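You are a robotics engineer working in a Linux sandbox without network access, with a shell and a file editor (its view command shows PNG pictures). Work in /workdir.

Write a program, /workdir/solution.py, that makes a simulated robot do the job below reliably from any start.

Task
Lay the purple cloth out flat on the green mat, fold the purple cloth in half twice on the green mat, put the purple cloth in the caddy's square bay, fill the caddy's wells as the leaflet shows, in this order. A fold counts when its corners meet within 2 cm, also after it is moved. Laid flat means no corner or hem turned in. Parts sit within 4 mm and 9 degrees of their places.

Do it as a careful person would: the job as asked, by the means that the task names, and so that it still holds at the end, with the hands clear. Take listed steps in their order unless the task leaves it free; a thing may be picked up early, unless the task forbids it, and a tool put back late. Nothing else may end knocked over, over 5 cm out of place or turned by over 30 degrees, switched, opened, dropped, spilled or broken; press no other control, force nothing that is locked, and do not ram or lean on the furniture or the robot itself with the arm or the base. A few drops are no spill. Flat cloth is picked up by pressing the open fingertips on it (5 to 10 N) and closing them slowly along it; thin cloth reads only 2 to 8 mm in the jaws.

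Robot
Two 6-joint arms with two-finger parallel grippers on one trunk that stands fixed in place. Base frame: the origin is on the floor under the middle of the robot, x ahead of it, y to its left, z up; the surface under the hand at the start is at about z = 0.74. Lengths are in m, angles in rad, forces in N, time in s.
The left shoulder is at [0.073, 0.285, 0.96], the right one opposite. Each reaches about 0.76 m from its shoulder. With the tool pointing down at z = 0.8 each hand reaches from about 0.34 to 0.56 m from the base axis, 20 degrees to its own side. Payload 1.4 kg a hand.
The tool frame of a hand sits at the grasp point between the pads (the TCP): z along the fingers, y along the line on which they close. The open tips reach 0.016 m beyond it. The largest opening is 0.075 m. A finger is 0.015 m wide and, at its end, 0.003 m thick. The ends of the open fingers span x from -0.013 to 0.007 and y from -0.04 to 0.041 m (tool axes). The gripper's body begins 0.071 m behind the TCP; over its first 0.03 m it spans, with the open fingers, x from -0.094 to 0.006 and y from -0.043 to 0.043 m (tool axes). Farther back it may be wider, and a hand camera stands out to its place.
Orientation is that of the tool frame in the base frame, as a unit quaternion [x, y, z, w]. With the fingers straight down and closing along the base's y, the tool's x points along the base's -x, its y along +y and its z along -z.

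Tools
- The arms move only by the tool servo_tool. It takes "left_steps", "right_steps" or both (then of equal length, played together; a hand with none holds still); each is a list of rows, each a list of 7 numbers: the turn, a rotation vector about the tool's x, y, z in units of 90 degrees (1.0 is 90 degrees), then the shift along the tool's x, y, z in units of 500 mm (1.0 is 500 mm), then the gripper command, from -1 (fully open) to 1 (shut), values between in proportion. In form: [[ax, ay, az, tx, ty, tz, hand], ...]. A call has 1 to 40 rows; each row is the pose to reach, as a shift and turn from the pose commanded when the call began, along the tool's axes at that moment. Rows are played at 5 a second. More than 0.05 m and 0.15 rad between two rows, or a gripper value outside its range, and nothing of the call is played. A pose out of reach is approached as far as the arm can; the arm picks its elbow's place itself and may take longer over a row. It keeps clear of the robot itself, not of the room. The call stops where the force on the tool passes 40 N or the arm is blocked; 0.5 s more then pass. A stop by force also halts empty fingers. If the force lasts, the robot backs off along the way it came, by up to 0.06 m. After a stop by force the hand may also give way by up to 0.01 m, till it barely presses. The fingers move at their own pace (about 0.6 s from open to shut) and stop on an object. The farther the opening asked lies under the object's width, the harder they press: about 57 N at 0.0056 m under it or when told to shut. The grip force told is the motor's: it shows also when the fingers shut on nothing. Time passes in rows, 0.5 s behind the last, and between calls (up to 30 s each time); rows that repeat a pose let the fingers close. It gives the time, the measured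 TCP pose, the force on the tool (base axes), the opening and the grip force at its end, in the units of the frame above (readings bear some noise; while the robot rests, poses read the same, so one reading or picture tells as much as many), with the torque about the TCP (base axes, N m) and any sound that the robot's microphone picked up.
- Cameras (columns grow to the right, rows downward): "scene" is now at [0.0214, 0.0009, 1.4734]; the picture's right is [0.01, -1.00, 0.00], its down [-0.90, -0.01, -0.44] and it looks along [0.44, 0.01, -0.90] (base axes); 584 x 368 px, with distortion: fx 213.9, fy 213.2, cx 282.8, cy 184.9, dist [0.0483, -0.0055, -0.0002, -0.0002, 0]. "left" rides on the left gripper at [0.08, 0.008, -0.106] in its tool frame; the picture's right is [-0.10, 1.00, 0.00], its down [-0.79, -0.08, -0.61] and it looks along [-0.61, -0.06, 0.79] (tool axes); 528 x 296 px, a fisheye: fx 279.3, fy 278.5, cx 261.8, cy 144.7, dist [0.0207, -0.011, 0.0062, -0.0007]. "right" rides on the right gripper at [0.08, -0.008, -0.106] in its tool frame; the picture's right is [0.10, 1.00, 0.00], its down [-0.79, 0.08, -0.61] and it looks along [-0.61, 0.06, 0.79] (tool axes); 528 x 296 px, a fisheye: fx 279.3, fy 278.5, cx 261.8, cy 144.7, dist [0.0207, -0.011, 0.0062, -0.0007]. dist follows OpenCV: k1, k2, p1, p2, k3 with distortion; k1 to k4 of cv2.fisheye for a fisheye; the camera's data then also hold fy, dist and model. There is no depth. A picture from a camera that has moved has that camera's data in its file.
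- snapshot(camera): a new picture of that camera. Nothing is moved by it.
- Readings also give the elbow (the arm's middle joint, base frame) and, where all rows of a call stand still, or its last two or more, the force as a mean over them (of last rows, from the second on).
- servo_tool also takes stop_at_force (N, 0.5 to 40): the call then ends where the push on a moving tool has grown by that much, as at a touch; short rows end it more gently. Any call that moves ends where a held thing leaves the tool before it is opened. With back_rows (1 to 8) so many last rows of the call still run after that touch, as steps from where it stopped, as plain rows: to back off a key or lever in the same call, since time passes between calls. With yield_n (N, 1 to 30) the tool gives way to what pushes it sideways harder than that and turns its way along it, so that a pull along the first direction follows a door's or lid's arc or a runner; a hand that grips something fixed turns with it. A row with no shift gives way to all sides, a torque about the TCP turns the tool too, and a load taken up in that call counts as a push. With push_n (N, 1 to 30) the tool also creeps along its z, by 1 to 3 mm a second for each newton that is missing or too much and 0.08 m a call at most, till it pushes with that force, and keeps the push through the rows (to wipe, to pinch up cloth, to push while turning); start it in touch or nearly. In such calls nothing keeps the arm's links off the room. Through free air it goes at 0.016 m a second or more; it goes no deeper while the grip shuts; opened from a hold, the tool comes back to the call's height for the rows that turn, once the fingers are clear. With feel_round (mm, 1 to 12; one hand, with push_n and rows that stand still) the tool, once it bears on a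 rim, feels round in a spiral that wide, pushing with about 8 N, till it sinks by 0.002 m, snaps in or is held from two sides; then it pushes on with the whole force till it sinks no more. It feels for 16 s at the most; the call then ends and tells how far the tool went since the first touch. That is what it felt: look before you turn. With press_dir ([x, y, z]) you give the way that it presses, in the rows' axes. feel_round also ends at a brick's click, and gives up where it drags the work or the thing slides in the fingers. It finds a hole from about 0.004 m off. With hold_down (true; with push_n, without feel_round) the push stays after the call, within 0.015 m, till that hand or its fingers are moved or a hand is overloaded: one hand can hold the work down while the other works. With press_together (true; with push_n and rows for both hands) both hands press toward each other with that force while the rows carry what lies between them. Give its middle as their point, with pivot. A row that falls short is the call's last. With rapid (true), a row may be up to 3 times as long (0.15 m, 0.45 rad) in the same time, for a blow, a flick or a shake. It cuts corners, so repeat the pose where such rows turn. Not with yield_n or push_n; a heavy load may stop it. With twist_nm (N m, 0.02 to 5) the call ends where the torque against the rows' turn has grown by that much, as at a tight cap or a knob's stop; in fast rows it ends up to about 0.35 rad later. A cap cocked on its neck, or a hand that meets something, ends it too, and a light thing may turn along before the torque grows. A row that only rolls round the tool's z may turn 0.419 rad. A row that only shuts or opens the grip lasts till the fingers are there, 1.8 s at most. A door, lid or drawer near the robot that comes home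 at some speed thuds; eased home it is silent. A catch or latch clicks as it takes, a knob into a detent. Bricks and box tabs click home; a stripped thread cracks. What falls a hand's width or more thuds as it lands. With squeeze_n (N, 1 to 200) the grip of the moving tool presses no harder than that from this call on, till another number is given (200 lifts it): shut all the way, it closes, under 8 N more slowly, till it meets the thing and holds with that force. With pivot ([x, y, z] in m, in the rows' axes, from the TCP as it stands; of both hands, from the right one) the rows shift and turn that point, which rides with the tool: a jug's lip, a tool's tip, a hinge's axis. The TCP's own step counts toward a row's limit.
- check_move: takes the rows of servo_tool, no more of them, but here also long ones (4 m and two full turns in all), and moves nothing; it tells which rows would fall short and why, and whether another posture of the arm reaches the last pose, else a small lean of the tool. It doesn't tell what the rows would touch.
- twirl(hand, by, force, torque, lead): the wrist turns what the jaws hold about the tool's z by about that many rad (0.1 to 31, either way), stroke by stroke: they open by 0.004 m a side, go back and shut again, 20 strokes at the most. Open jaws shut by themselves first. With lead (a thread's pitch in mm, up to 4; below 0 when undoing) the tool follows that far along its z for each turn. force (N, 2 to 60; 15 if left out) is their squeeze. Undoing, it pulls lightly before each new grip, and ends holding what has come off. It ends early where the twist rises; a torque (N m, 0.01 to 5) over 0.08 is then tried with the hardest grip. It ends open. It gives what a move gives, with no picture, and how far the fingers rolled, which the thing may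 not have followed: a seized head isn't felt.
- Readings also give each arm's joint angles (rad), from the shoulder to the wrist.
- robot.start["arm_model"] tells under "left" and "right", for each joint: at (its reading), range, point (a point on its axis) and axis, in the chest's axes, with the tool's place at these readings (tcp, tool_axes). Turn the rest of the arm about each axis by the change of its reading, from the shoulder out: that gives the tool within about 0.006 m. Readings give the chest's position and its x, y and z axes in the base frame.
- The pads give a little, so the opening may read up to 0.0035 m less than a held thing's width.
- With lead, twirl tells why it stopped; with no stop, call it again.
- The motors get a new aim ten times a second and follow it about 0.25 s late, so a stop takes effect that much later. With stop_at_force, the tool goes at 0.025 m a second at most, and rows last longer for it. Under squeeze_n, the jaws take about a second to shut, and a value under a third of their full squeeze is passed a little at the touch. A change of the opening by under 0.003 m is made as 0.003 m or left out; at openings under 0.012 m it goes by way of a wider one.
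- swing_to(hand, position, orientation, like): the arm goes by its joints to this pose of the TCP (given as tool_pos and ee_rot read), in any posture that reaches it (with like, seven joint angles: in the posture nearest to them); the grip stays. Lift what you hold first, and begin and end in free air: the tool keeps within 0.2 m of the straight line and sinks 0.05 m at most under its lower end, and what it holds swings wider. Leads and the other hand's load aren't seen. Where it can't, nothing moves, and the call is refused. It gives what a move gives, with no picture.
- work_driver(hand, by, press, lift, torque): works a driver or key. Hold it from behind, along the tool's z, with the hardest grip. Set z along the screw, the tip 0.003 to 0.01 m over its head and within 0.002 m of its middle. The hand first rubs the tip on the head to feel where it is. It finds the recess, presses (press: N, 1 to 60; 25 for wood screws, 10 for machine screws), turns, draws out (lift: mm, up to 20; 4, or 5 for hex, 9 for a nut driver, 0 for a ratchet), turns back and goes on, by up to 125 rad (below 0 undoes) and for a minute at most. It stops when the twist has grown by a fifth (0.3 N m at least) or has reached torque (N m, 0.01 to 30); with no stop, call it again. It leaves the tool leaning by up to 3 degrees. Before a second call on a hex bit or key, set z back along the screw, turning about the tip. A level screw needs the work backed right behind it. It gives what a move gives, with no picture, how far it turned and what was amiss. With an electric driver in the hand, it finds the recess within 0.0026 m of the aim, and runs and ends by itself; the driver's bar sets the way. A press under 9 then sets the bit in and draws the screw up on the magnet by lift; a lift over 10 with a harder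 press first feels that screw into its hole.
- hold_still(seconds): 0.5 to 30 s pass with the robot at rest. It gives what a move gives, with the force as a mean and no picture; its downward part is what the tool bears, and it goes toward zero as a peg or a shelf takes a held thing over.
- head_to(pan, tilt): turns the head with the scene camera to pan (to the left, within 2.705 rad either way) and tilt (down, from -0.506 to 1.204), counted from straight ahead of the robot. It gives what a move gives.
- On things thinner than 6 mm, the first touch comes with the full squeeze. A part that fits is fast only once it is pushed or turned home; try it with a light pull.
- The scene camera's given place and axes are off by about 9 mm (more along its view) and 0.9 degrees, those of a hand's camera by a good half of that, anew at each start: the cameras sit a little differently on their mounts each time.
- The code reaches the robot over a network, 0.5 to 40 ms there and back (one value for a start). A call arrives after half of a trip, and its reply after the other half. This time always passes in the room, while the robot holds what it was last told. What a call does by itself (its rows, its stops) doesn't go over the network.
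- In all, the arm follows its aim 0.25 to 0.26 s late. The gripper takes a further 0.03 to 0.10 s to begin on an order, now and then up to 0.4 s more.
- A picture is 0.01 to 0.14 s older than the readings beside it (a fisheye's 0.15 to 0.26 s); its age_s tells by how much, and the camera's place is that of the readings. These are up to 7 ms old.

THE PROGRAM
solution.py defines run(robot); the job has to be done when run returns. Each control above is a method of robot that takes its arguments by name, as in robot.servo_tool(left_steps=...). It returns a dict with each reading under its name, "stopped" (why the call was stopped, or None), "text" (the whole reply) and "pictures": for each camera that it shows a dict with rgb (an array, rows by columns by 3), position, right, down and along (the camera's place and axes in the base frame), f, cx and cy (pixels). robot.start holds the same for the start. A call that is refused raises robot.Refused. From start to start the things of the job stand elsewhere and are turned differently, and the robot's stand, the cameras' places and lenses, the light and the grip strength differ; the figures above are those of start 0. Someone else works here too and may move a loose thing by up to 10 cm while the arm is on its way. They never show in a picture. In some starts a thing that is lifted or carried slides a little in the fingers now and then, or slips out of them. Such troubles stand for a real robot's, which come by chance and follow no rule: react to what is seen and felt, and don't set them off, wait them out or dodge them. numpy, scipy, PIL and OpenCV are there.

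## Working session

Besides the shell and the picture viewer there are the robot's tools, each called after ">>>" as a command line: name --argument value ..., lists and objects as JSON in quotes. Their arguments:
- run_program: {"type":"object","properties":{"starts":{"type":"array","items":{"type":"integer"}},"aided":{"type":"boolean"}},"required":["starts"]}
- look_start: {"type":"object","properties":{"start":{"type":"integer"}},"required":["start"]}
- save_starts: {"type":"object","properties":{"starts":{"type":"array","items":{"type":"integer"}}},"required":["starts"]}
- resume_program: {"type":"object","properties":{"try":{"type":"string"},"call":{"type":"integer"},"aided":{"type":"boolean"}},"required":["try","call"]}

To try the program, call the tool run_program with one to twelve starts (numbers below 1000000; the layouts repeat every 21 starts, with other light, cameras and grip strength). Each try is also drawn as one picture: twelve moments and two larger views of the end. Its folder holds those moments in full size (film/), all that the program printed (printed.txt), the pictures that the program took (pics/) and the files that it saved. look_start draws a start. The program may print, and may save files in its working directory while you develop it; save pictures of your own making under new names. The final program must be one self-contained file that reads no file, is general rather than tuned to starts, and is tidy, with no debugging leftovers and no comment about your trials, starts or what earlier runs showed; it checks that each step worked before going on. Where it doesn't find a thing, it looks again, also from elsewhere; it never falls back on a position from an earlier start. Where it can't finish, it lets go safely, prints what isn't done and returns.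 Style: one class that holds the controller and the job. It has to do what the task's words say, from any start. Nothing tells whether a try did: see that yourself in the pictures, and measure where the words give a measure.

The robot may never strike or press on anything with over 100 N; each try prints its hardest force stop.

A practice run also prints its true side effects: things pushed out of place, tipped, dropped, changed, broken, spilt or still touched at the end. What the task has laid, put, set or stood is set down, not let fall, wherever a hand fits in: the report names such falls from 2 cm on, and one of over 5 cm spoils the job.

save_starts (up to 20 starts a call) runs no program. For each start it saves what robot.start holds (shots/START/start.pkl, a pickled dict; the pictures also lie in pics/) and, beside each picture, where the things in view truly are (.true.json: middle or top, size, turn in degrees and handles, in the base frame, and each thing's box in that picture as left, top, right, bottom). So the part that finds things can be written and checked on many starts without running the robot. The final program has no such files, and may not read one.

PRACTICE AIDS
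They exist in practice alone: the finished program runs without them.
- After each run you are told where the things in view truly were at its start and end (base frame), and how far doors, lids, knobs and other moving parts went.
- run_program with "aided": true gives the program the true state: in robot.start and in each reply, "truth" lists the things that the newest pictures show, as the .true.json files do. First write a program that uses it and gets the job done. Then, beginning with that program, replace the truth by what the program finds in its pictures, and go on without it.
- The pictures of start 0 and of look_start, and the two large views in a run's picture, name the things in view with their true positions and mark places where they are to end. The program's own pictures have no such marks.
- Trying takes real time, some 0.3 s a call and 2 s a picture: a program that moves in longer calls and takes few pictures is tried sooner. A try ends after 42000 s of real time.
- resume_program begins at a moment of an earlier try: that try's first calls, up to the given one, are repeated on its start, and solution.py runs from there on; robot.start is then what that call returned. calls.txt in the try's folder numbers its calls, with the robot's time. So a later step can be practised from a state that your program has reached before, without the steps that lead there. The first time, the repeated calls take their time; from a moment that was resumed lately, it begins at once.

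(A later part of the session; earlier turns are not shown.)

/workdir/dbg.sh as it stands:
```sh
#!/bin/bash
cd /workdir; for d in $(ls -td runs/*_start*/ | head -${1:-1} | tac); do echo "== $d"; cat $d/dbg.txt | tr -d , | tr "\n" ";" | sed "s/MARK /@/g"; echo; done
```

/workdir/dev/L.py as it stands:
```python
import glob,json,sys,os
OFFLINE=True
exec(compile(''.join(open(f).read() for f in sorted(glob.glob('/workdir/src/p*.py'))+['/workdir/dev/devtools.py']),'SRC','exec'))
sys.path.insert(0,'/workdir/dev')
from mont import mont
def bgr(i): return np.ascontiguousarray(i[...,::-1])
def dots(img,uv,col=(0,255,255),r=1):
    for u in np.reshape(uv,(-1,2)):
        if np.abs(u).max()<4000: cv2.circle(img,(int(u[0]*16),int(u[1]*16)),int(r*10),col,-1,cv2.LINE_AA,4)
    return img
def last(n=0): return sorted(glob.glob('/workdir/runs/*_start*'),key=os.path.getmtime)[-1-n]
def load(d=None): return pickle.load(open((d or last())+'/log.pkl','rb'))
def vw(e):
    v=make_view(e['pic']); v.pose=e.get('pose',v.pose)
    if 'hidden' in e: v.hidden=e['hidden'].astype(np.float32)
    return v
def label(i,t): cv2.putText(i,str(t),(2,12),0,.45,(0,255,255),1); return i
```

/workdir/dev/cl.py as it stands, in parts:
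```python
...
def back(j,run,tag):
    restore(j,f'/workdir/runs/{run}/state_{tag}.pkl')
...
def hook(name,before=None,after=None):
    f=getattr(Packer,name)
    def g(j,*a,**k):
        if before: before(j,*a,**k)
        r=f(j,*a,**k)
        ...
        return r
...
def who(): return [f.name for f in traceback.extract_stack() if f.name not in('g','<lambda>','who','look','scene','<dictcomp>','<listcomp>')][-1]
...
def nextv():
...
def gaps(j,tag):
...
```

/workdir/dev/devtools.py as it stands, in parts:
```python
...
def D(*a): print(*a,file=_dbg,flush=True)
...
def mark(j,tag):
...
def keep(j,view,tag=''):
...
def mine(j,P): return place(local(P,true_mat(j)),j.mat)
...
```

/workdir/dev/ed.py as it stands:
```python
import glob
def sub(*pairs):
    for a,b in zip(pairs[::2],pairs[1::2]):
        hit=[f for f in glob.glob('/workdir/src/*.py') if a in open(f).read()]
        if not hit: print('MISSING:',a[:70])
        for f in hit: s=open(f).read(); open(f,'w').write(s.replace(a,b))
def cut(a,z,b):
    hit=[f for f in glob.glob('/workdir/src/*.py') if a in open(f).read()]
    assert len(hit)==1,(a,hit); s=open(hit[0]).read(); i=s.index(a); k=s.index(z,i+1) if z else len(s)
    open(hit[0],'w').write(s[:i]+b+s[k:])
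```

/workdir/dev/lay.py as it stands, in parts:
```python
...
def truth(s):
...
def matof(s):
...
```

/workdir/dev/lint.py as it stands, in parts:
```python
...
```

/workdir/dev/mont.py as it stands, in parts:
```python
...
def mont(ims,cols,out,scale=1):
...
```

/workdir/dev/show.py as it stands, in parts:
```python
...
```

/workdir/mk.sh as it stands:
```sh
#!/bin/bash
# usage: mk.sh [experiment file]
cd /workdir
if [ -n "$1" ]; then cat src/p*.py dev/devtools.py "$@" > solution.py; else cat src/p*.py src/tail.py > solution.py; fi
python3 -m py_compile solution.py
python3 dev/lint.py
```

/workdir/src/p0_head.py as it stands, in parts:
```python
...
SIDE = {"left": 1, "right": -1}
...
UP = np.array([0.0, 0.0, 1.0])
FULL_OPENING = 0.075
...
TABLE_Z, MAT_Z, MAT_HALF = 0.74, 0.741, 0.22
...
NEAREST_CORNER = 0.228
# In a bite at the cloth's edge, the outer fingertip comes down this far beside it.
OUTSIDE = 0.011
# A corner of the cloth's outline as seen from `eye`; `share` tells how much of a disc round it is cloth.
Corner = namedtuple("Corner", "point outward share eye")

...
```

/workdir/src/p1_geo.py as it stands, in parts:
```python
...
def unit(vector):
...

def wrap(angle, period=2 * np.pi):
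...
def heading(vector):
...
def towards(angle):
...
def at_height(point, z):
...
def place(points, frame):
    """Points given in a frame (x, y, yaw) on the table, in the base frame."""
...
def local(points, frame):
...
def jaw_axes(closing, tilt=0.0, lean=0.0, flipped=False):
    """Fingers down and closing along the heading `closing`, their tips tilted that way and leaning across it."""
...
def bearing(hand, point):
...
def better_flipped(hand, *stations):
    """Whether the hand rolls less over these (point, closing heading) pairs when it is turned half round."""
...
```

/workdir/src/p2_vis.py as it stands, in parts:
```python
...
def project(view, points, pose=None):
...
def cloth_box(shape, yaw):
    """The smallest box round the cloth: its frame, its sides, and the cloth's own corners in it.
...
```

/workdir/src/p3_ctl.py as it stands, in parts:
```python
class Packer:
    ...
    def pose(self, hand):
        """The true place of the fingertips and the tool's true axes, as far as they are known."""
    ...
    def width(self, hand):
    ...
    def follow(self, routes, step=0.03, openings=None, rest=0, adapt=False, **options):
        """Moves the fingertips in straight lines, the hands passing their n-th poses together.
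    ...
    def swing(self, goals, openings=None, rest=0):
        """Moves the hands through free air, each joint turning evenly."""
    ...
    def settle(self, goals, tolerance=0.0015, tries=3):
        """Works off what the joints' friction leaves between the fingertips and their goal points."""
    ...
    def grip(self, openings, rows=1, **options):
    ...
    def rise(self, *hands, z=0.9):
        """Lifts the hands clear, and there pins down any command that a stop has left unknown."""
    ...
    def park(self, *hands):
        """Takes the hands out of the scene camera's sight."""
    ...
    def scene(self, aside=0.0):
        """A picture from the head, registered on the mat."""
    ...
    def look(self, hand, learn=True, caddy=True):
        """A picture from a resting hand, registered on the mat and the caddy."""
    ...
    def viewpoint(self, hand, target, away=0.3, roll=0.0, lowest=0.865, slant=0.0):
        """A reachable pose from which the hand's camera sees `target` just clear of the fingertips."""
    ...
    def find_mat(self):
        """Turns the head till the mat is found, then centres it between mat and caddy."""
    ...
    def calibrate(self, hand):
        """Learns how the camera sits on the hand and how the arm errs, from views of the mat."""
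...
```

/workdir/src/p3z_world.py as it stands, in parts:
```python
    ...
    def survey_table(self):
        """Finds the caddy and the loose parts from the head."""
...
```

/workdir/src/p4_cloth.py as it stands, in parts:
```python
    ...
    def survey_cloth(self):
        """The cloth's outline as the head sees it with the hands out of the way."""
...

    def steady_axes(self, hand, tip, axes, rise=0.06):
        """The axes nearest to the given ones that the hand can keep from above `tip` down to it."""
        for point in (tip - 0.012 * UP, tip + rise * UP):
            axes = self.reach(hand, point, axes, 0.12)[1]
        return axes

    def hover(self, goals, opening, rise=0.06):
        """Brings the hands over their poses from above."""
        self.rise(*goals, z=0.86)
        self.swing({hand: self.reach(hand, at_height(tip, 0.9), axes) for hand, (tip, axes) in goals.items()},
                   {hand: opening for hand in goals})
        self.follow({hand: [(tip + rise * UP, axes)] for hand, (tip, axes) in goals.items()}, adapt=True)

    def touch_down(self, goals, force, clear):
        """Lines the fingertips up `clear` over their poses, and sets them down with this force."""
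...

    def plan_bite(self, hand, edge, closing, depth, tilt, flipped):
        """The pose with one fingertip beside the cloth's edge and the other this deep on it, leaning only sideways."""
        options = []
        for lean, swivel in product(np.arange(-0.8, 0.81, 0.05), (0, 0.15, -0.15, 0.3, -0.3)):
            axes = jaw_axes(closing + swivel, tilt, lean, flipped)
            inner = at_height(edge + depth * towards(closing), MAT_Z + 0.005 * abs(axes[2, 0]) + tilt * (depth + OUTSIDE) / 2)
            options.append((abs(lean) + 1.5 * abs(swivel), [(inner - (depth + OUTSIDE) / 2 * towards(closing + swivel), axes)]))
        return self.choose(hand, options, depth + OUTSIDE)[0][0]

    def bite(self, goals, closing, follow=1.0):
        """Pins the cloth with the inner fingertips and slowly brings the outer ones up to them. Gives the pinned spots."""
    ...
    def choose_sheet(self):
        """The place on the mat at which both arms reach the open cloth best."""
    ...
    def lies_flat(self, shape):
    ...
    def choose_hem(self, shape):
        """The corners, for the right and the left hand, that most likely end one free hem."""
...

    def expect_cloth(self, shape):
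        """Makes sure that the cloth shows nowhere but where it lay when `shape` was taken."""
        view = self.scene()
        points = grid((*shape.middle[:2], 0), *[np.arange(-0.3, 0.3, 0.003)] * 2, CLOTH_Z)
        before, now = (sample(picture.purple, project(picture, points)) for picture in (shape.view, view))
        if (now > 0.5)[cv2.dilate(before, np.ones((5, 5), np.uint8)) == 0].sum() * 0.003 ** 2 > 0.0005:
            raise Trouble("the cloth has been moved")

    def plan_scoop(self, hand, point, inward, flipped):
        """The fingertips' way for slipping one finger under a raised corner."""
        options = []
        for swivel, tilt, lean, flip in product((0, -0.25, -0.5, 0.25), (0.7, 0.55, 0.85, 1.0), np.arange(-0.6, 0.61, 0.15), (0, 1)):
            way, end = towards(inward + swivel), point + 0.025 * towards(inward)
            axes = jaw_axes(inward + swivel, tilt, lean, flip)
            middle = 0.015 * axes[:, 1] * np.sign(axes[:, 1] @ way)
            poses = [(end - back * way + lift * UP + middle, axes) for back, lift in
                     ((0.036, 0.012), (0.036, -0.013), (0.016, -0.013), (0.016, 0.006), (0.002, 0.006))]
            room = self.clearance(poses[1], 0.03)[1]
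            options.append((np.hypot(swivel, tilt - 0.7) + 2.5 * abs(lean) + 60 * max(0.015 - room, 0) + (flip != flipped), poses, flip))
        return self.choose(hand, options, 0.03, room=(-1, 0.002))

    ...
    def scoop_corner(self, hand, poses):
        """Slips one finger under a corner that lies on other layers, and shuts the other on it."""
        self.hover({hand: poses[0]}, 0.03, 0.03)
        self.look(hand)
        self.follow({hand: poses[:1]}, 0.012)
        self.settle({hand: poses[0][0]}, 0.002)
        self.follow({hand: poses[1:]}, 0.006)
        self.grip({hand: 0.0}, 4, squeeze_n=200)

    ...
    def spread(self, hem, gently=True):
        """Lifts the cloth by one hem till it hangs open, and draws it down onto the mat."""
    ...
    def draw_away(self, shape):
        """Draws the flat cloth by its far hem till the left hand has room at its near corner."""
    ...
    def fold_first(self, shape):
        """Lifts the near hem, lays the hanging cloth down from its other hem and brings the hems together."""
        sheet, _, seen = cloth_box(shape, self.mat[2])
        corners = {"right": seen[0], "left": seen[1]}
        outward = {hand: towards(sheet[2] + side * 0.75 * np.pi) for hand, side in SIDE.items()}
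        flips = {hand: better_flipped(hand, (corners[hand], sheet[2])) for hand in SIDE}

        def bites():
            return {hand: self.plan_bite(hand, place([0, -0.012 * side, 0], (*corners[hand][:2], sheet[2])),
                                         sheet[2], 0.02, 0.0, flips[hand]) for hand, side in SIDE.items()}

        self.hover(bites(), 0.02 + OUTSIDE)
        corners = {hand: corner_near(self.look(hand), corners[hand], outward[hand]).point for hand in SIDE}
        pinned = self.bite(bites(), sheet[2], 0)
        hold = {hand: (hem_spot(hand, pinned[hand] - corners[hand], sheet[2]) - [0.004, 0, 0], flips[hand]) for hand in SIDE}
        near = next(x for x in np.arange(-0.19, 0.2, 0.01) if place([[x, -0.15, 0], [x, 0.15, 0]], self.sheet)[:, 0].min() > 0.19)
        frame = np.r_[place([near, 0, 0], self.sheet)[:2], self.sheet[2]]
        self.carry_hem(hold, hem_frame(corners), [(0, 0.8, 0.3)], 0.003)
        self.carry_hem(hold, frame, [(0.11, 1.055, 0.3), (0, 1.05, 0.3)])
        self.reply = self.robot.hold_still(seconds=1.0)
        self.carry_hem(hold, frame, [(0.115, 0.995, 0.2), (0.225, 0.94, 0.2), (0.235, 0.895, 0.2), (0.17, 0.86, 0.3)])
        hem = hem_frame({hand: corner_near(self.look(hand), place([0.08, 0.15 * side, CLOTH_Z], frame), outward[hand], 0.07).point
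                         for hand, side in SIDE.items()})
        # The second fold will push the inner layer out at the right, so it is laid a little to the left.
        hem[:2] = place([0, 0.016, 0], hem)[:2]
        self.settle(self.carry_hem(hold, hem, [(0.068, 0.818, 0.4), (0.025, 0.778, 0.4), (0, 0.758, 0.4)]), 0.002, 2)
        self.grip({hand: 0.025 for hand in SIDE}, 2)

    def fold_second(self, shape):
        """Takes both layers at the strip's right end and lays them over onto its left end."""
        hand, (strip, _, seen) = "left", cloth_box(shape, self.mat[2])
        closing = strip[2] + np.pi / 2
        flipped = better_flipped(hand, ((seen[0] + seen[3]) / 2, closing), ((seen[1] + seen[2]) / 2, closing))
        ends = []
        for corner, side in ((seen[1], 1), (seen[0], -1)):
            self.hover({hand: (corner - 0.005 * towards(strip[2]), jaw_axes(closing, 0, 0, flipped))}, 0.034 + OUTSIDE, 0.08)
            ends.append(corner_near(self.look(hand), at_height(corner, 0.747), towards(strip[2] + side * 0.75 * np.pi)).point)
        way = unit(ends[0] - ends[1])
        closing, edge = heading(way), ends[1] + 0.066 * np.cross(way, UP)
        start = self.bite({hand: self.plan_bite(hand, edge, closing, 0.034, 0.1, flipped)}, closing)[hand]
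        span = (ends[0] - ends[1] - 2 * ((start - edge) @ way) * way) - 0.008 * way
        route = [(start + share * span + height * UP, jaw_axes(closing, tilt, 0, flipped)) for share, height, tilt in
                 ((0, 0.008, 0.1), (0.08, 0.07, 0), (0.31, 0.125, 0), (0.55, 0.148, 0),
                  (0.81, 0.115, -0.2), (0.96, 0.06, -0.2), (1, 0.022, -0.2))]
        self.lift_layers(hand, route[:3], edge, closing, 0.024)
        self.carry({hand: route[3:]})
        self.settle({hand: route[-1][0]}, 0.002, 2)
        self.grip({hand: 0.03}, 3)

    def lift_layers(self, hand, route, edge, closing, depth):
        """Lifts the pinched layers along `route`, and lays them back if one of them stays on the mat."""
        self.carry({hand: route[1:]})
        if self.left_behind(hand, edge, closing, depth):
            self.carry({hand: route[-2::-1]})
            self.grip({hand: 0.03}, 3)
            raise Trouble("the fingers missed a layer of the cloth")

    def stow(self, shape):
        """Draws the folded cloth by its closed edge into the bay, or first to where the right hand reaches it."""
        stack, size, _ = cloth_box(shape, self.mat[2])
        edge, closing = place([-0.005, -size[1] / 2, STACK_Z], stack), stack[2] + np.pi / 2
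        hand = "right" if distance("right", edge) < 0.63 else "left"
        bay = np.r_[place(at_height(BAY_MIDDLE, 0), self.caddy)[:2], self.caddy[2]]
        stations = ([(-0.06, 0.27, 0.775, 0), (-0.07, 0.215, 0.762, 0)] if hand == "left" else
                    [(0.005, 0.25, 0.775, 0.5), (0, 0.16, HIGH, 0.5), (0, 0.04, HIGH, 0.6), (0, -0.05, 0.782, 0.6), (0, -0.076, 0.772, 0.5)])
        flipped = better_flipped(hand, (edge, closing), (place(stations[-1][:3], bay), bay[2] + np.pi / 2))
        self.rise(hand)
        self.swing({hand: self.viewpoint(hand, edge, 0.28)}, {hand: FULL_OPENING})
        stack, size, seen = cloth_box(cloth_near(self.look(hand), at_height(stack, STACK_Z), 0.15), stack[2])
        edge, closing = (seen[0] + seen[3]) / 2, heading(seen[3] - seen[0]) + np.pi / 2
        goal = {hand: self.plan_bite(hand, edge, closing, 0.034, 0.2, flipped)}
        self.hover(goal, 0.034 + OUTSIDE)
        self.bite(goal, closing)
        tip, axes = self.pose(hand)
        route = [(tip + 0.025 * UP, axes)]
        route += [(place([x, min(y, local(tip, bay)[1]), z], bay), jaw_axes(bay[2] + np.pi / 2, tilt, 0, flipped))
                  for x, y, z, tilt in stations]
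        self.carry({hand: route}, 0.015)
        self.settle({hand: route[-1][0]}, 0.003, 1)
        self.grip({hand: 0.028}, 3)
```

```bash
cd /workdir; ./dbg.sh 2; cd dev; python3 show.py 2 5 0.7 XW Xf2
```

```text
== runs/056_start7/
{'run': '053_start7' 'ops': [('drag' 0.02) ('drag' -0.02) ('gather' 0.02)]};drag 0.02 z 0.753 F 8.6;moved [-0.  2. -0.]; C -177 76 A 0 4 B 4 -1 D 6 -19 MAX 24 top 0.791;drag -0.02 z 0.753 F 8.4;moved [-0. -3. -0.]; C -177 76 A 0 4 B 4 -1 D 5 -19 MAX 24 top 0.791;gather 0.02 z 0.752 F 8.6;moved [-0. -3. -1.]; C -177 77 A 0 4 B 4 -2 D 3 -16 MAX 20 top 0.789;@end 50 t 295;
== runs/057_start7/
{'run': '053_start7' 'ops': [('pinch' 0.02) ('pinch' -0.02) ('pinch' 0.03)]};pinch 0.02 z 0.753 F 8.4;w4.6;moved [-4. 20. 10.]; C -177 76 A -3 2 B 2 -2 D 3 -2 MAX 7 top 0.786;pinch -0.02 z 0.754 F 7.8;!31 3 (left hand): the held thing left the tool;w15.9;moved [ -4. -21.   7.]; C -177 76 A -3 6 B 4 -1 D -6 -25 MAX 31 top 0.786;pinch 0.03 z 0.753 F 7.3;w4.9;moved [-6. 29.  7.]; C -177 76 A -4 5 B 4 -1 D -3 -32 MAX 37 top 0.785;@end 61 t 333;
```

View /workdir/view/a.png

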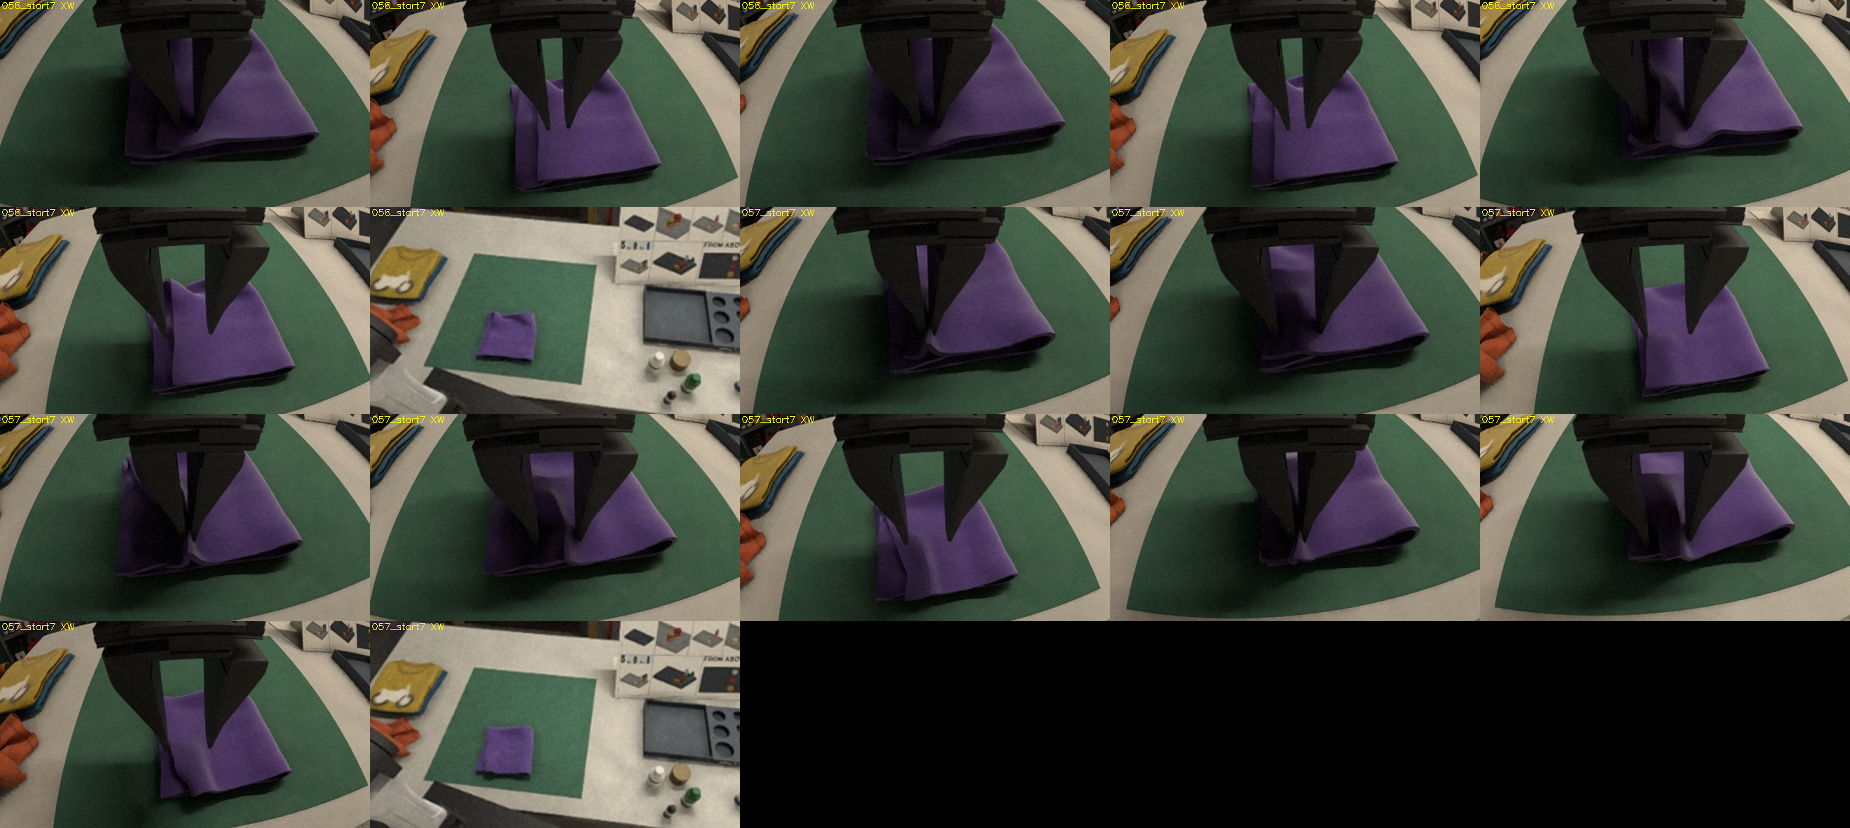

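```bash
cd /workdir; cat > dev/e35.py <<'E'
def peek(j,h,P,out,tag='XW'):
    roll=np.clip(wrap(heading(-out)-bearing(h,P)),-1.6,1.6)
    j.rise(h,z=.85); j.swing({h:j.viewpoint(h,at_height(P-.025*out,.755),.24,roll,.85,.65)},{h:FULL_OPENING}); return keep(j,j.look(h),tag)
def experiment(j):
    V=nextv(); back(j,V['run'],V['at']); h='left'; j.scene(); side=V.get('side',1); Y=side*towards(j.mat[2]+np.pi/2); X=towards(j.mat[2]); c=heading(Y)
    T=lambda: mine(j,j.robot.truth['purple cloth']['own_corners'])
    peek(j,h,T()[V['ops'][0][0]],unit(Y-X))
    for i,dx,dy in V['ops']:
        P=T()[i]; fl=better_flipped(h,(P,c)); R=jaw_axes(c,0,0,fl); w=.028; z=V['z']
        G=(at_height(P+.018*X-(.007+w/2)*Y,z),R)
        j.hover({h:G},w); j.touch_down({h:G},5,.022); p=j.pose(h)[0]
        j.grip({h:0.0},6,squeeze_n=200); D(i,dx,dy,'w%.1f'%(1e3*j.width(h))); d=dx*X+dy*Y
        E=p+d+.01*UP
        j.follow({h:[(p+.025*UP,R),(p+d+.004*Y+.025*UP,R),(E,R)]},.01); j.settle({h:E},.002,2); j.grip({h:.028},3)
        peek(j,h,P+d,unit(Y-X)); gaps(j,V['g'])
E
cat > dev/variant.txt <<'E'
[dict(run='053_start7',at='end',z=.757,g='',ops=[(0,0,.012),(3,-.005,.02),(3,.01,-.015),(3,-.01,.025)]),
dict(run='051_start2',at='fold1',z=.748,g='f1',side=-1,ops=[(0,-.011,.024),(0,.015,-.015),(0,-.015,.015)]),
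dict(run='050_start12',at='fold1',z=.748,g='f1',side=-1,ops=[(0,.02,.01),(0,.01,0),(0,-.01,0)])]
E
echo 0 > dev/count.txt; ./mk.sh dev/cl.py dev/e35.py
```

```text
(no output)
```

>>> resume_program --try "053_start7" --call 166 --aided true

```text
start 7: the program ran to its end; ended at 354 s after 79 calls; force stops 0; side effects: none; picture: runs/058_start7/film.png
truly, at the start (base frame, m): purple cloth middle [0.459, 0.081, 0.749], its own corners [[0.562, 0.047, 0.762], [0.276, 0.081, 0.766], [0.332, 0.086, 0.748], [0.614, 0.154, 0.743]], 43% lying open; green mat top [0.442, 0.375, 0.741], turned -77.0 degrees; caddy's square bay top [0.582, -0.084, 0.745], turned -77.0 degrees; wax tin middle [0.43, -0.119, 0.76], turned -78.0 degrees; chrome paste tin middle [0.496, -0.331, 0.76], turned -81.0 degrees; alloy polish bottle middle [0.392, -0.057, 0.782], turned 8.0 degrees; touch-up paint bottle middle [0.318, -0.111, 0.77], turned 51.0 degrees; visor spray bottle middle [0.422, -0.281, 0.785], turned -30.0 degrees; saddle soap bottle middle [0.37, -0.153, 0.78], turned 107.0 degrees; spoke brush middle [0.39, -0.361, 0.777], turned -106.0 degrees; caddy middle [0.596, -0.143, 0.755], turned -77.0 degrees
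truly, at the end (base frame, m): purple cloth middle [0.335, 0.374, 0.756], its own corners [[0.243, 0.422, 0.746], [0.255, 0.406, 0.75], [0.252, 0.408, 0.744], [0.238, 0.431, 0.749]], 28% lying open; wax tin middle [0.43, -0.119, 0.76], turned -78.0 degrees; chrome paste tin middle [0.496, -0.331, 0.76], turned -81.0 degrees; alloy polish bottle middle [0.392, -0.057, 0.782], turned 8.0 degrees; touch-up paint bottle middle [0.318, -0.111, 0.77], turned 51.0 degrees; visor spray bottle middle [0.422, -0.281, 0.785], turned -30.0 degrees; saddle soap bottle middle [0.37, -0.153, 0.78], turned 107.0 degrees; spoke brush middle [0.39, -0.361, 0.777], turned -106.0 degrees; orange t-shirt middle [0.213, 0.72, 0.778], its own corners (two of the hem, then the upper outer ends) [[0.142, 0.703, 0.741], [0.208, 0.732, 0.741], [0.287, 0.64, 0.741], [0.145, 0.789, 0.741]], the middle of its top edge [0.292, 0.728, 0.747], 19% lying open; folded yellow t-shirt middle [0.437, 0.783, 0.771], turned -75.0 degrees
```

>>> resume_program --try "051_start2" --call 108 --aided true

```text
start 2: the program ran to its end; ended at 265 s after 57 calls; force stops 0; side effects: none; picture: runs/059_start2/film.png
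truly, at the start (base frame, m): purple cloth middle [0.501, 0.01, 0.749], its own corners [[0.594, -0.045, 0.762], [0.322, 0.05, 0.766], [0.378, 0.042, 0.748], [0.668, 0.048, 0.743]], 43% lying open; green mat top [0.548, 0.301, 0.741], turned -89.0 degrees; caddy's square bay top [0.585, -0.177, 0.745], turned -89.0 degrees; wax tin middle [0.412, -0.128, 0.76], turned -57.0 degrees; chrome paste tin middle [0.372, -0.392, 0.76], turned -126.0 degrees; alloy polish bottle middle [0.427, -0.319, 0.782], turned -61.0 degrees; touch-up paint bottle middle [0.361, -0.295, 0.77], turned 110.0 degrees; visor spray bottle middle [0.364, -0.221, 0.785], turned -42.0 degrees; saddle soap bottle middle [0.31, -0.083, 0.78], turned 64.0 degrees; spoke brush middle [0.422, -0.212, 0.777], turned 42.0 degrees; caddy middle [0.586, -0.238, 0.755], turned -89.0 degrees
truly, at the end (base frame, m): purple cloth middle [0.429, 0.243, 0.749], its own corners [[0.366, 0.079, 0.759], [0.337, 0.348, 0.751], [0.363, 0.408, 0.745], [0.364, 0.112, 0.748]], 51% lying open; green mat top [0.548, 0.301, 0.741], turned -89.0 degrees; caddy's square bay top [0.585, -0.177, 0.745], turned -89.0 degrees; wax tin middle [0.412, -0.128, 0.76], turned -57.0 degrees; chrome paste tin middle [0.372, -0.392, 0.76], turned -126.0 degrees; alloy polish bottle middle [0.427, -0.319, 0.782], turned -61.0 degrees; touch-up paint bottle middle [0.361, -0.295, 0.77], turned 110.0 degrees; visor spray bottle middle [0.364, -0.221, 0.785], turned -42.0 degrees; saddle soap bottle middle [0.31, -0.083, 0.78], turned 64.0 degrees; spoke brush middle [0.422, -0.212, 0.777], turned 42.0 degrees
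```

>>> resume_program --try "050_start12" --call 113 --aided true

```text
start 12: the program ran to its end; ended at 263 s after 60 calls; force stops 0; side effects: none; picture: runs/060_start12/film.png
truly, at the start (base frame, m): purple cloth middle [0.425, -0.22, 0.749], its own corners [[0.515, -0.279, 0.762], [0.247, -0.174, 0.766], [0.303, -0.184, 0.748], [0.593, -0.188, 0.743]], 43% lying open; green mat top [0.481, 0.069, 0.741], turned -91.0 degrees; caddy's square bay top [0.502, -0.41, 0.745], turned -91.0 degrees; wax tin middle [0.354, -0.432, 0.76], turned -89.0 degrees; chrome paste tin middle [0.328, -0.62, 0.76], turned 100.0 degrees; alloy polish bottle middle [0.352, -0.337, 0.782], turned -26.0 degrees; touch-up paint bottle middle [0.353, -0.501, 0.77], turned -58.0 degrees; visor spray bottle middle [0.258, -0.597, 0.785], turned 107.0 degrees; saddle soap bottle middle [0.259, -0.447, 0.78], turned 88.0 degrees; spoke brush middle [0.245, -0.385, 0.777], turned -16.0 degrees; caddy middle [0.501, -0.471, 0.755], turned -91.0 degrees
truly, at the end (base frame, m): purple cloth middle [0.399, 0.079, 0.749], its own corners [[0.323, -0.068, 0.749], [0.312, 0.197, 0.754], [0.337, 0.236, 0.752], [0.331, -0.059, 0.744]], 53% lying open; green mat top [0.481, 0.069, 0.741], turned -91.0 degrees; caddy's square bay top [0.502, -0.41, 0.745], turned -91.0 degrees; wax tin middle [0.354, -0.432, 0.76], turned -89.0 degrees; chrome paste tin middle [0.328, -0.62, 0.76], turned 100.0 degrees; alloy polish bottle middle [0.352, -0.337, 0.782], turned -26.0 degrees; touch-up paint bottle middle [0.353, -0.501, 0.77], turned -58.0 degrees; visor spray bottle middle [0.258, -0.597, 0.785], turned 107.0 degrees; saddle soap bottle middle [0.259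, -0.447, 0.78], turned 88.0 degrees; spoke brush middle [0.245, -0.385, 0.777], turned -16.0 degrees
```

```bash
cd /workdir; ./dbg.sh 3; cd dev; python3 show.py 3 4 0.85 XW Xf2
```

```text
== runs/058_start7/
{'run': '053_start7' 'at': 'end' 'z': 0.757 'g': '' 'ops': [(0 0 0.012) (3 -0.005 0.02) (3 0.01 -0.015) (3 -0.01 0.025)]};0 0 0.012 w7.2; C -177 77 A -2 15 B 3 -2 D 2 -3 MAX 18 top 0.785;3 -0.005 0.02 w7.5; C -177 77 A -3 16 B 3 -2 D -4 13 MAX 19 top 0.787;3 0.01 -0.015 w6.7; C -177 76 A -4 15 B 3 -1 D 7 8 MAX 17 top 0.783;3 -0.01 0.025 w4.3; C -177 76 A -6 16 B 2 -3 D -9 26 MAX 31 top 0.79;@end 75 t 351;
== runs/059_start2/
{'run': '051_start2' 'at': 'fold1' 'z': 0.748 'g': 'f1' 'side': -1 'ops': [(0 -0.011 0.024) (0 0.015 -0.015) (0 -0.015 0.015)]};0 -0.011 0.024 w3.2;f1 A-D 0 -7 B-C -7 -23 top 0.767;0 0.015 -0.015 w4.7;f1 A-D 11 -10 B-C -16 -42 top 0.771;0 -0.015 0.015 w6.5;f1 A-D 2 -33 B-C -27 -60 top 0.774;@end 53 t 262;
== runs/060_start12/
{'run': '050_start12' 'at': 'fold1' 'z': 0.748 'g': 'f1' 'side': -1 'ops': [(0 0.02 0.01) (0 0.01 0) (0 -0.01 0)]};0 0.02 0.01 w7.6;f1 A-D -6 1 B-C -19 -26 top 0.767;0 0.01 0 w3.7;f1 A-D 5 -13 B-C -24 -39 top 0.766;0 -0.01 0 w3.7;f1 A-D -7 -9 B-C -24 -39 top 0.765;@end 56 t 260;
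```

View /workdir/view/a.png

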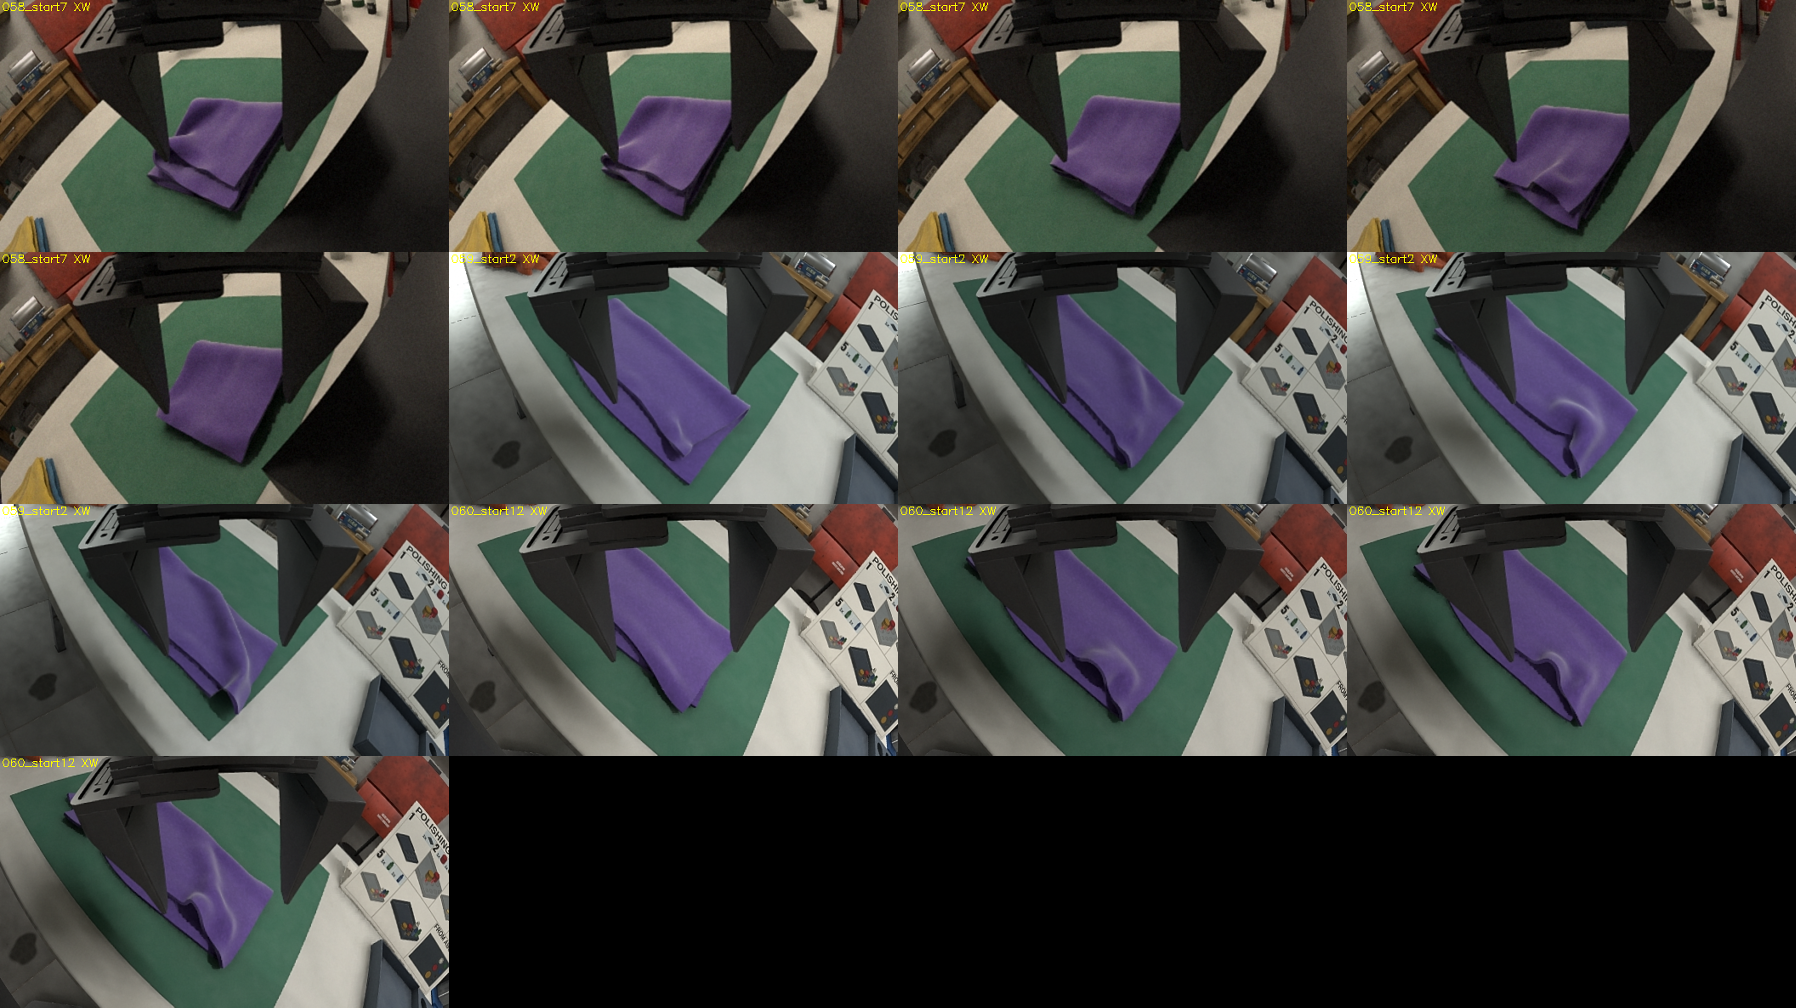

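```bash
cd /workdir/dev; cat > t16.py <<'E'
from lay import *
def cases(pat,tags):
  for d in sorted(glob.glob('/workdir/runs/'+pat)):
    s=int(d.split('start')[1])%21
    try: tm=matof(s)
    except Exception: tm=matof(s+21)
    try: L=load(d)
    except Exception: continue
    for e in L:
        if e['cam']!='scene' and any(t in e.get('tag','') for t in tags):
            c=[t for t in e['truth'] or [] if t['name']=='purple cloth']
            if c: yield d[-12:].strip('s/'),e,place(local(c[0]['own_corners'],tm),e['mat'])
if __name__=='__main__':
  ims=[]
  for d,e,T in list(cases('05[89]*',['XW']))[:7]+list(cases('060*',['XW']))[:2]:
    P=T[3] if '058' in d else T[0]; v=vw(e); c=project(v,P)
    i=cv2.resize(cv2.getRectSubPix(bgr(v.rgb),(130,90),(c[0],c[1]+10))[::-1,::-1],None,fx=4,fy=4,interpolation=cv2.INTER_CUBIC)
    i=np.clip(i*1.6,0,255).astype(np.uint8)
    dots(i,(np.array([64.5,44.5])-(project(v,T)-c-[0,10])+.5)*4,r=3); ims.append(label(i,d))
  mont(ims,3,'/workdir/view/a.png',1)
E
python3 t16.py
```

```text
(no output)
```

View /workdir/view/a.png

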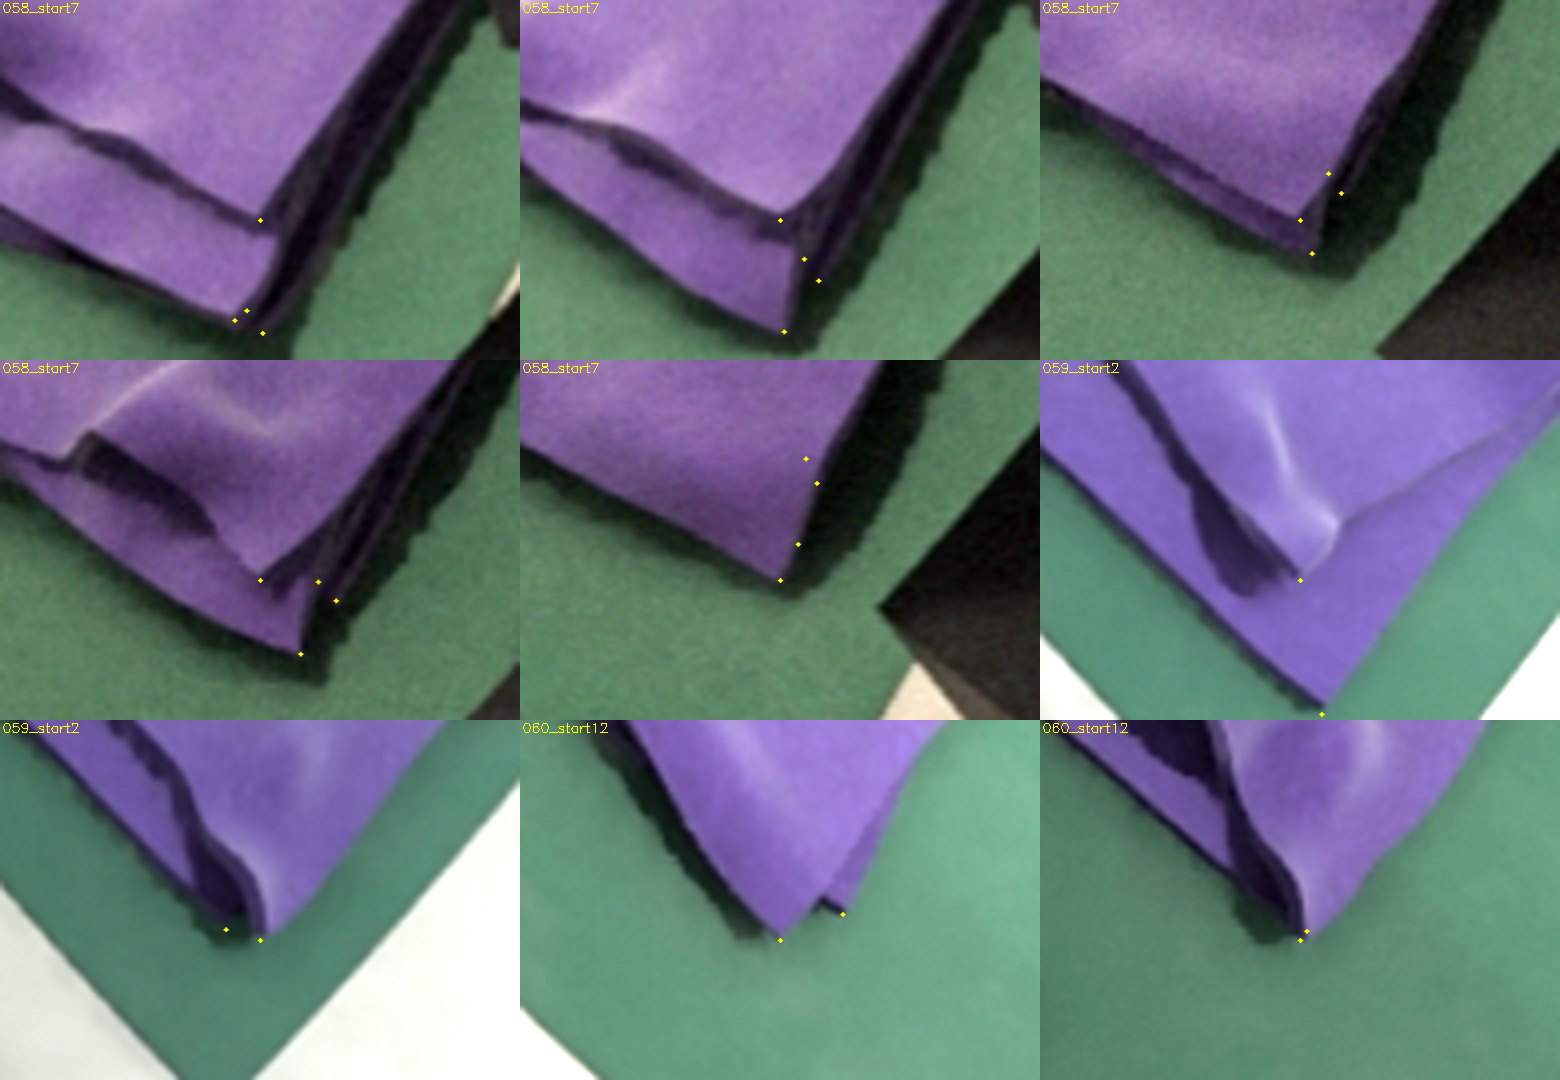

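```bash
cd /workdir/dev; cat > /tmp/p.py <<'E'
import sys; sys.path.insert(0,'/workdir/dev')
from ed import *
cut('    def steady_axes','    def hover','')
cut('    def expect_cloth','    def plan_scoop','')
sub('def plan_bite(self, hand, edge, closing, depth, tilt, flipped):','def plan_bite(self, hand, edge, closing, depth, tilt, flipped, z=MAT_Z):',
'inner = at_height(edge + depth * towards(closing), MAT_Z + 0.005','inner = at_height(edge + depth * towards(closing), z + 0.005',
'''                                         sheet[2], 0.02, 0.0, flips[hand]) for hand, side in SIDE.items()}

        self.hover(bites(), 0.02 + OUTSIDE)''','''                                         sheet[2], CORNER_BITE[hand], 0.0, flips[hand]) for hand, side in SIDE.items()}

        self.hover(bites(), *(CORNER_BITE[hand] + OUTSIDE for hand in SIDE))''',
'''    def hover(self, goals, opening, rise=0.06):''','''    def hover(self, goals, *openings, rise=0.06):''',
'''for hand, (tip, axes) in goals.items()},
                   {hand: opening for hand in goals})''','''for hand, (tip, axes) in goals.items()},
                   dict(zip(goals, openings)))''',
'self.hover({hand: poses[0]}, 0.03, 0.03)','self.hover({hand: poses[0]}, 0.03, rise=0.03)',
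'0.034 + OUTSIDE, 0.08)','0.034 + OUTSIDE, rise=0.08)',
'OUTSIDE = 0.011\n','OUTSIDE = 0.011\nCORNER_BITE = {"left": 0.022, "right": 0.028}\n',
'''hem[:2] = place([0, 0.016, 0], hem)[:2]''','''hem[:2] = place([0.002, 0.006, 0], hem)[:2]''',
'''((0, 0.008, 0.1), (0.08, 0.07, 0), (0.31, 0.125, 0), (0.55, 0.148, 0),
                  (0.81, 0.115, -0.2), (0.96, 0.06, -0.2), (1, 0.022, -0.2))]''','''((0, 0.008, 0.1), (0.08, 0.065, 0), (0.31, 0.118, 0), (0.53, 0.134, 0),
                  (0.77, 0.103, -0.2), (0.94, 0.057, -0.2), (1, 0.022, -0.2))]''',
'''* way) - 0.008 * way''','''* way) - 0.014 * way - 0.005 * np.cross(way, UP)''',
'ends[1] + 0.066 * np.cross','ends[1] + 0.07 * np.cross',
'(0, -0.05, 0.782, 0.6), (0, -0.076, 0.772, 0.5)','(0, -0.04, 0.784, 0.6), (0, -0.065, 0.772, 0.5)',
'''    def lift_layers(''','''    def view_corner(self, hand, point, outward):
        """A picture of a corner from outside, where the hems of its layers show."""
        roll = np.clip(wrap(heading(-outward) - bearing(hand, point)), -1.6, 1.6)
        self.rise(hand, z=0.855)
        self.swing({hand: self.viewpoint(hand, point - 0.015 * outward, 0.22, roll, 0.845, 0.6)}, {hand: FULL_OPENING})
        return self.look(hand)

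    def tug(self, hand, edge, closing, shift):
        """Pinches up the layer on top just inside its edge, and shifts it."""
        goal = {hand: self.plan_bite(hand, edge + (0.007 + OUTSIDE) * towards(closing), closing, 0.017, 0.0,
                                     better_flipped(hand, (edge, closing)), edge[2] - 0.006)}
        self.hover(goal, 0.017 + OUTSIDE)
        self.bite(goal, closing, 0)
        tip, axes = self.pose(hand)
        beyond, lift = tip + shift + 0.004 * unit(shift), (0.024 + 2 * max(shift @ towards(closing), 0)) * UP
        self.follow({hand: [(tip + lift, axes), (beyond + lift, axes), (tip + shift + 0.01 * UP, axes)]}, 0.012, adapt=True)
        self.settle({hand: tip + shift + 0.01 * UP}, 0.002, 2)
        self.grip({hand: 0.028}, 3)

    def lift_layers(''')
E
python3 /tmp/p.py; cat > e25.py <<'E'
hook('grip',before=lambda j,o,*a,**k: [D('w%.1f'%(1e3*j.width(h))) for h in o if o[h]>0 and who() not in('spread','draw_away')])
def experiment(j):
    j.park(); j.find_mat()
    for h in SIDE: j.calibrate(h); j.park(h)
    j.survey_table(); j.sheet=j.choose_sheet()
    s=j.survey_cloth(); j.spread(j.choose_hem(s))
    s=j.survey_cloth(); keep(j,s.view,'Xlaid'); D('flat',int(j.lies_flat(s)),j.robot.truth['purple cloth']['lies_open']); mark(j,'laid')
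    if cloth_box(s,j.mat[2])[2][1][0]<NEAREST_CORNER: j.draw_away(s); s=j.survey_cloth()
    T=lambda: mine(j,j.robot.truth['purple cloth']['own_corners']); flat=[1,1,0]
    j.fold_first(s); s=j.survey_cloth(); gaps(j,'f1'); mark(j,'fold1'); y=cloth_box(s,j.mat[2])[0][2]; X,Y=towards(y),towards(y+np.pi/2)
    for a,b,sd in((1,2,1),(0,3,-1)):
        for k in range(2):
            keep(j,j.view_corner('left',T()[b],unit(sd*Y-X)),'XC%d'%a); d=(T()[b]-T()[a])*flat+(.007-.004*sd)*Y
            if k or np.linalg.norm(d)<.008: break
            j.tug('left',at_height(T()[a]-.016*sd*Y,.752),y,d)
        if k: gaps(j,'f1')
    s=j.survey_cloth(); keep(j,s.view,'Xf1'); mark(j,'tidy1')
    j.fold_second(s); s=j.survey_cloth(); keep(j,s.view,'Xf2'); gaps(j,'f2'); mark(j,'fold2')
    def tidy(h,bias,z):
        keep(j,j.view_corner(h,T()[1],unit(Y-X)),'XC3')
        for i in(0,3):
            P=T(); d=((P[1]+P[2])/2-P[i])*flat+bias*Y
            if np.linalg.norm(d)>.011:
                j.tug(h,at_height(P[i]+.018*X,z),heading(-Y),d); keep(j,j.view_corner(h,T()[1],unit(Y-X)),'XC3'); gaps(j,'ABCD'[i])
    tidy('left',.004,.763); s=j.survey_cloth(); keep(j,s.view,'Xt2'); mark(j,'tidy2')
    while local(s.middle,j.mat)[1]>-.38:
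        j.stow(s); s=j.survey_cloth(); keep(j,s.view,'Xst'); gaps(j,'stow')
    mark(j,'stow'); y=cloth_box(s,j.mat[2])[0][2]; X,Y=towards(y),towards(y+np.pi/2); tidy('right',0,.767); s=j.survey_cloth(); keep(j,s.view,'Xend')
E
cd ..; ./mk.sh dev/cl.py dev/e25.py
```

```text
(no output)
```

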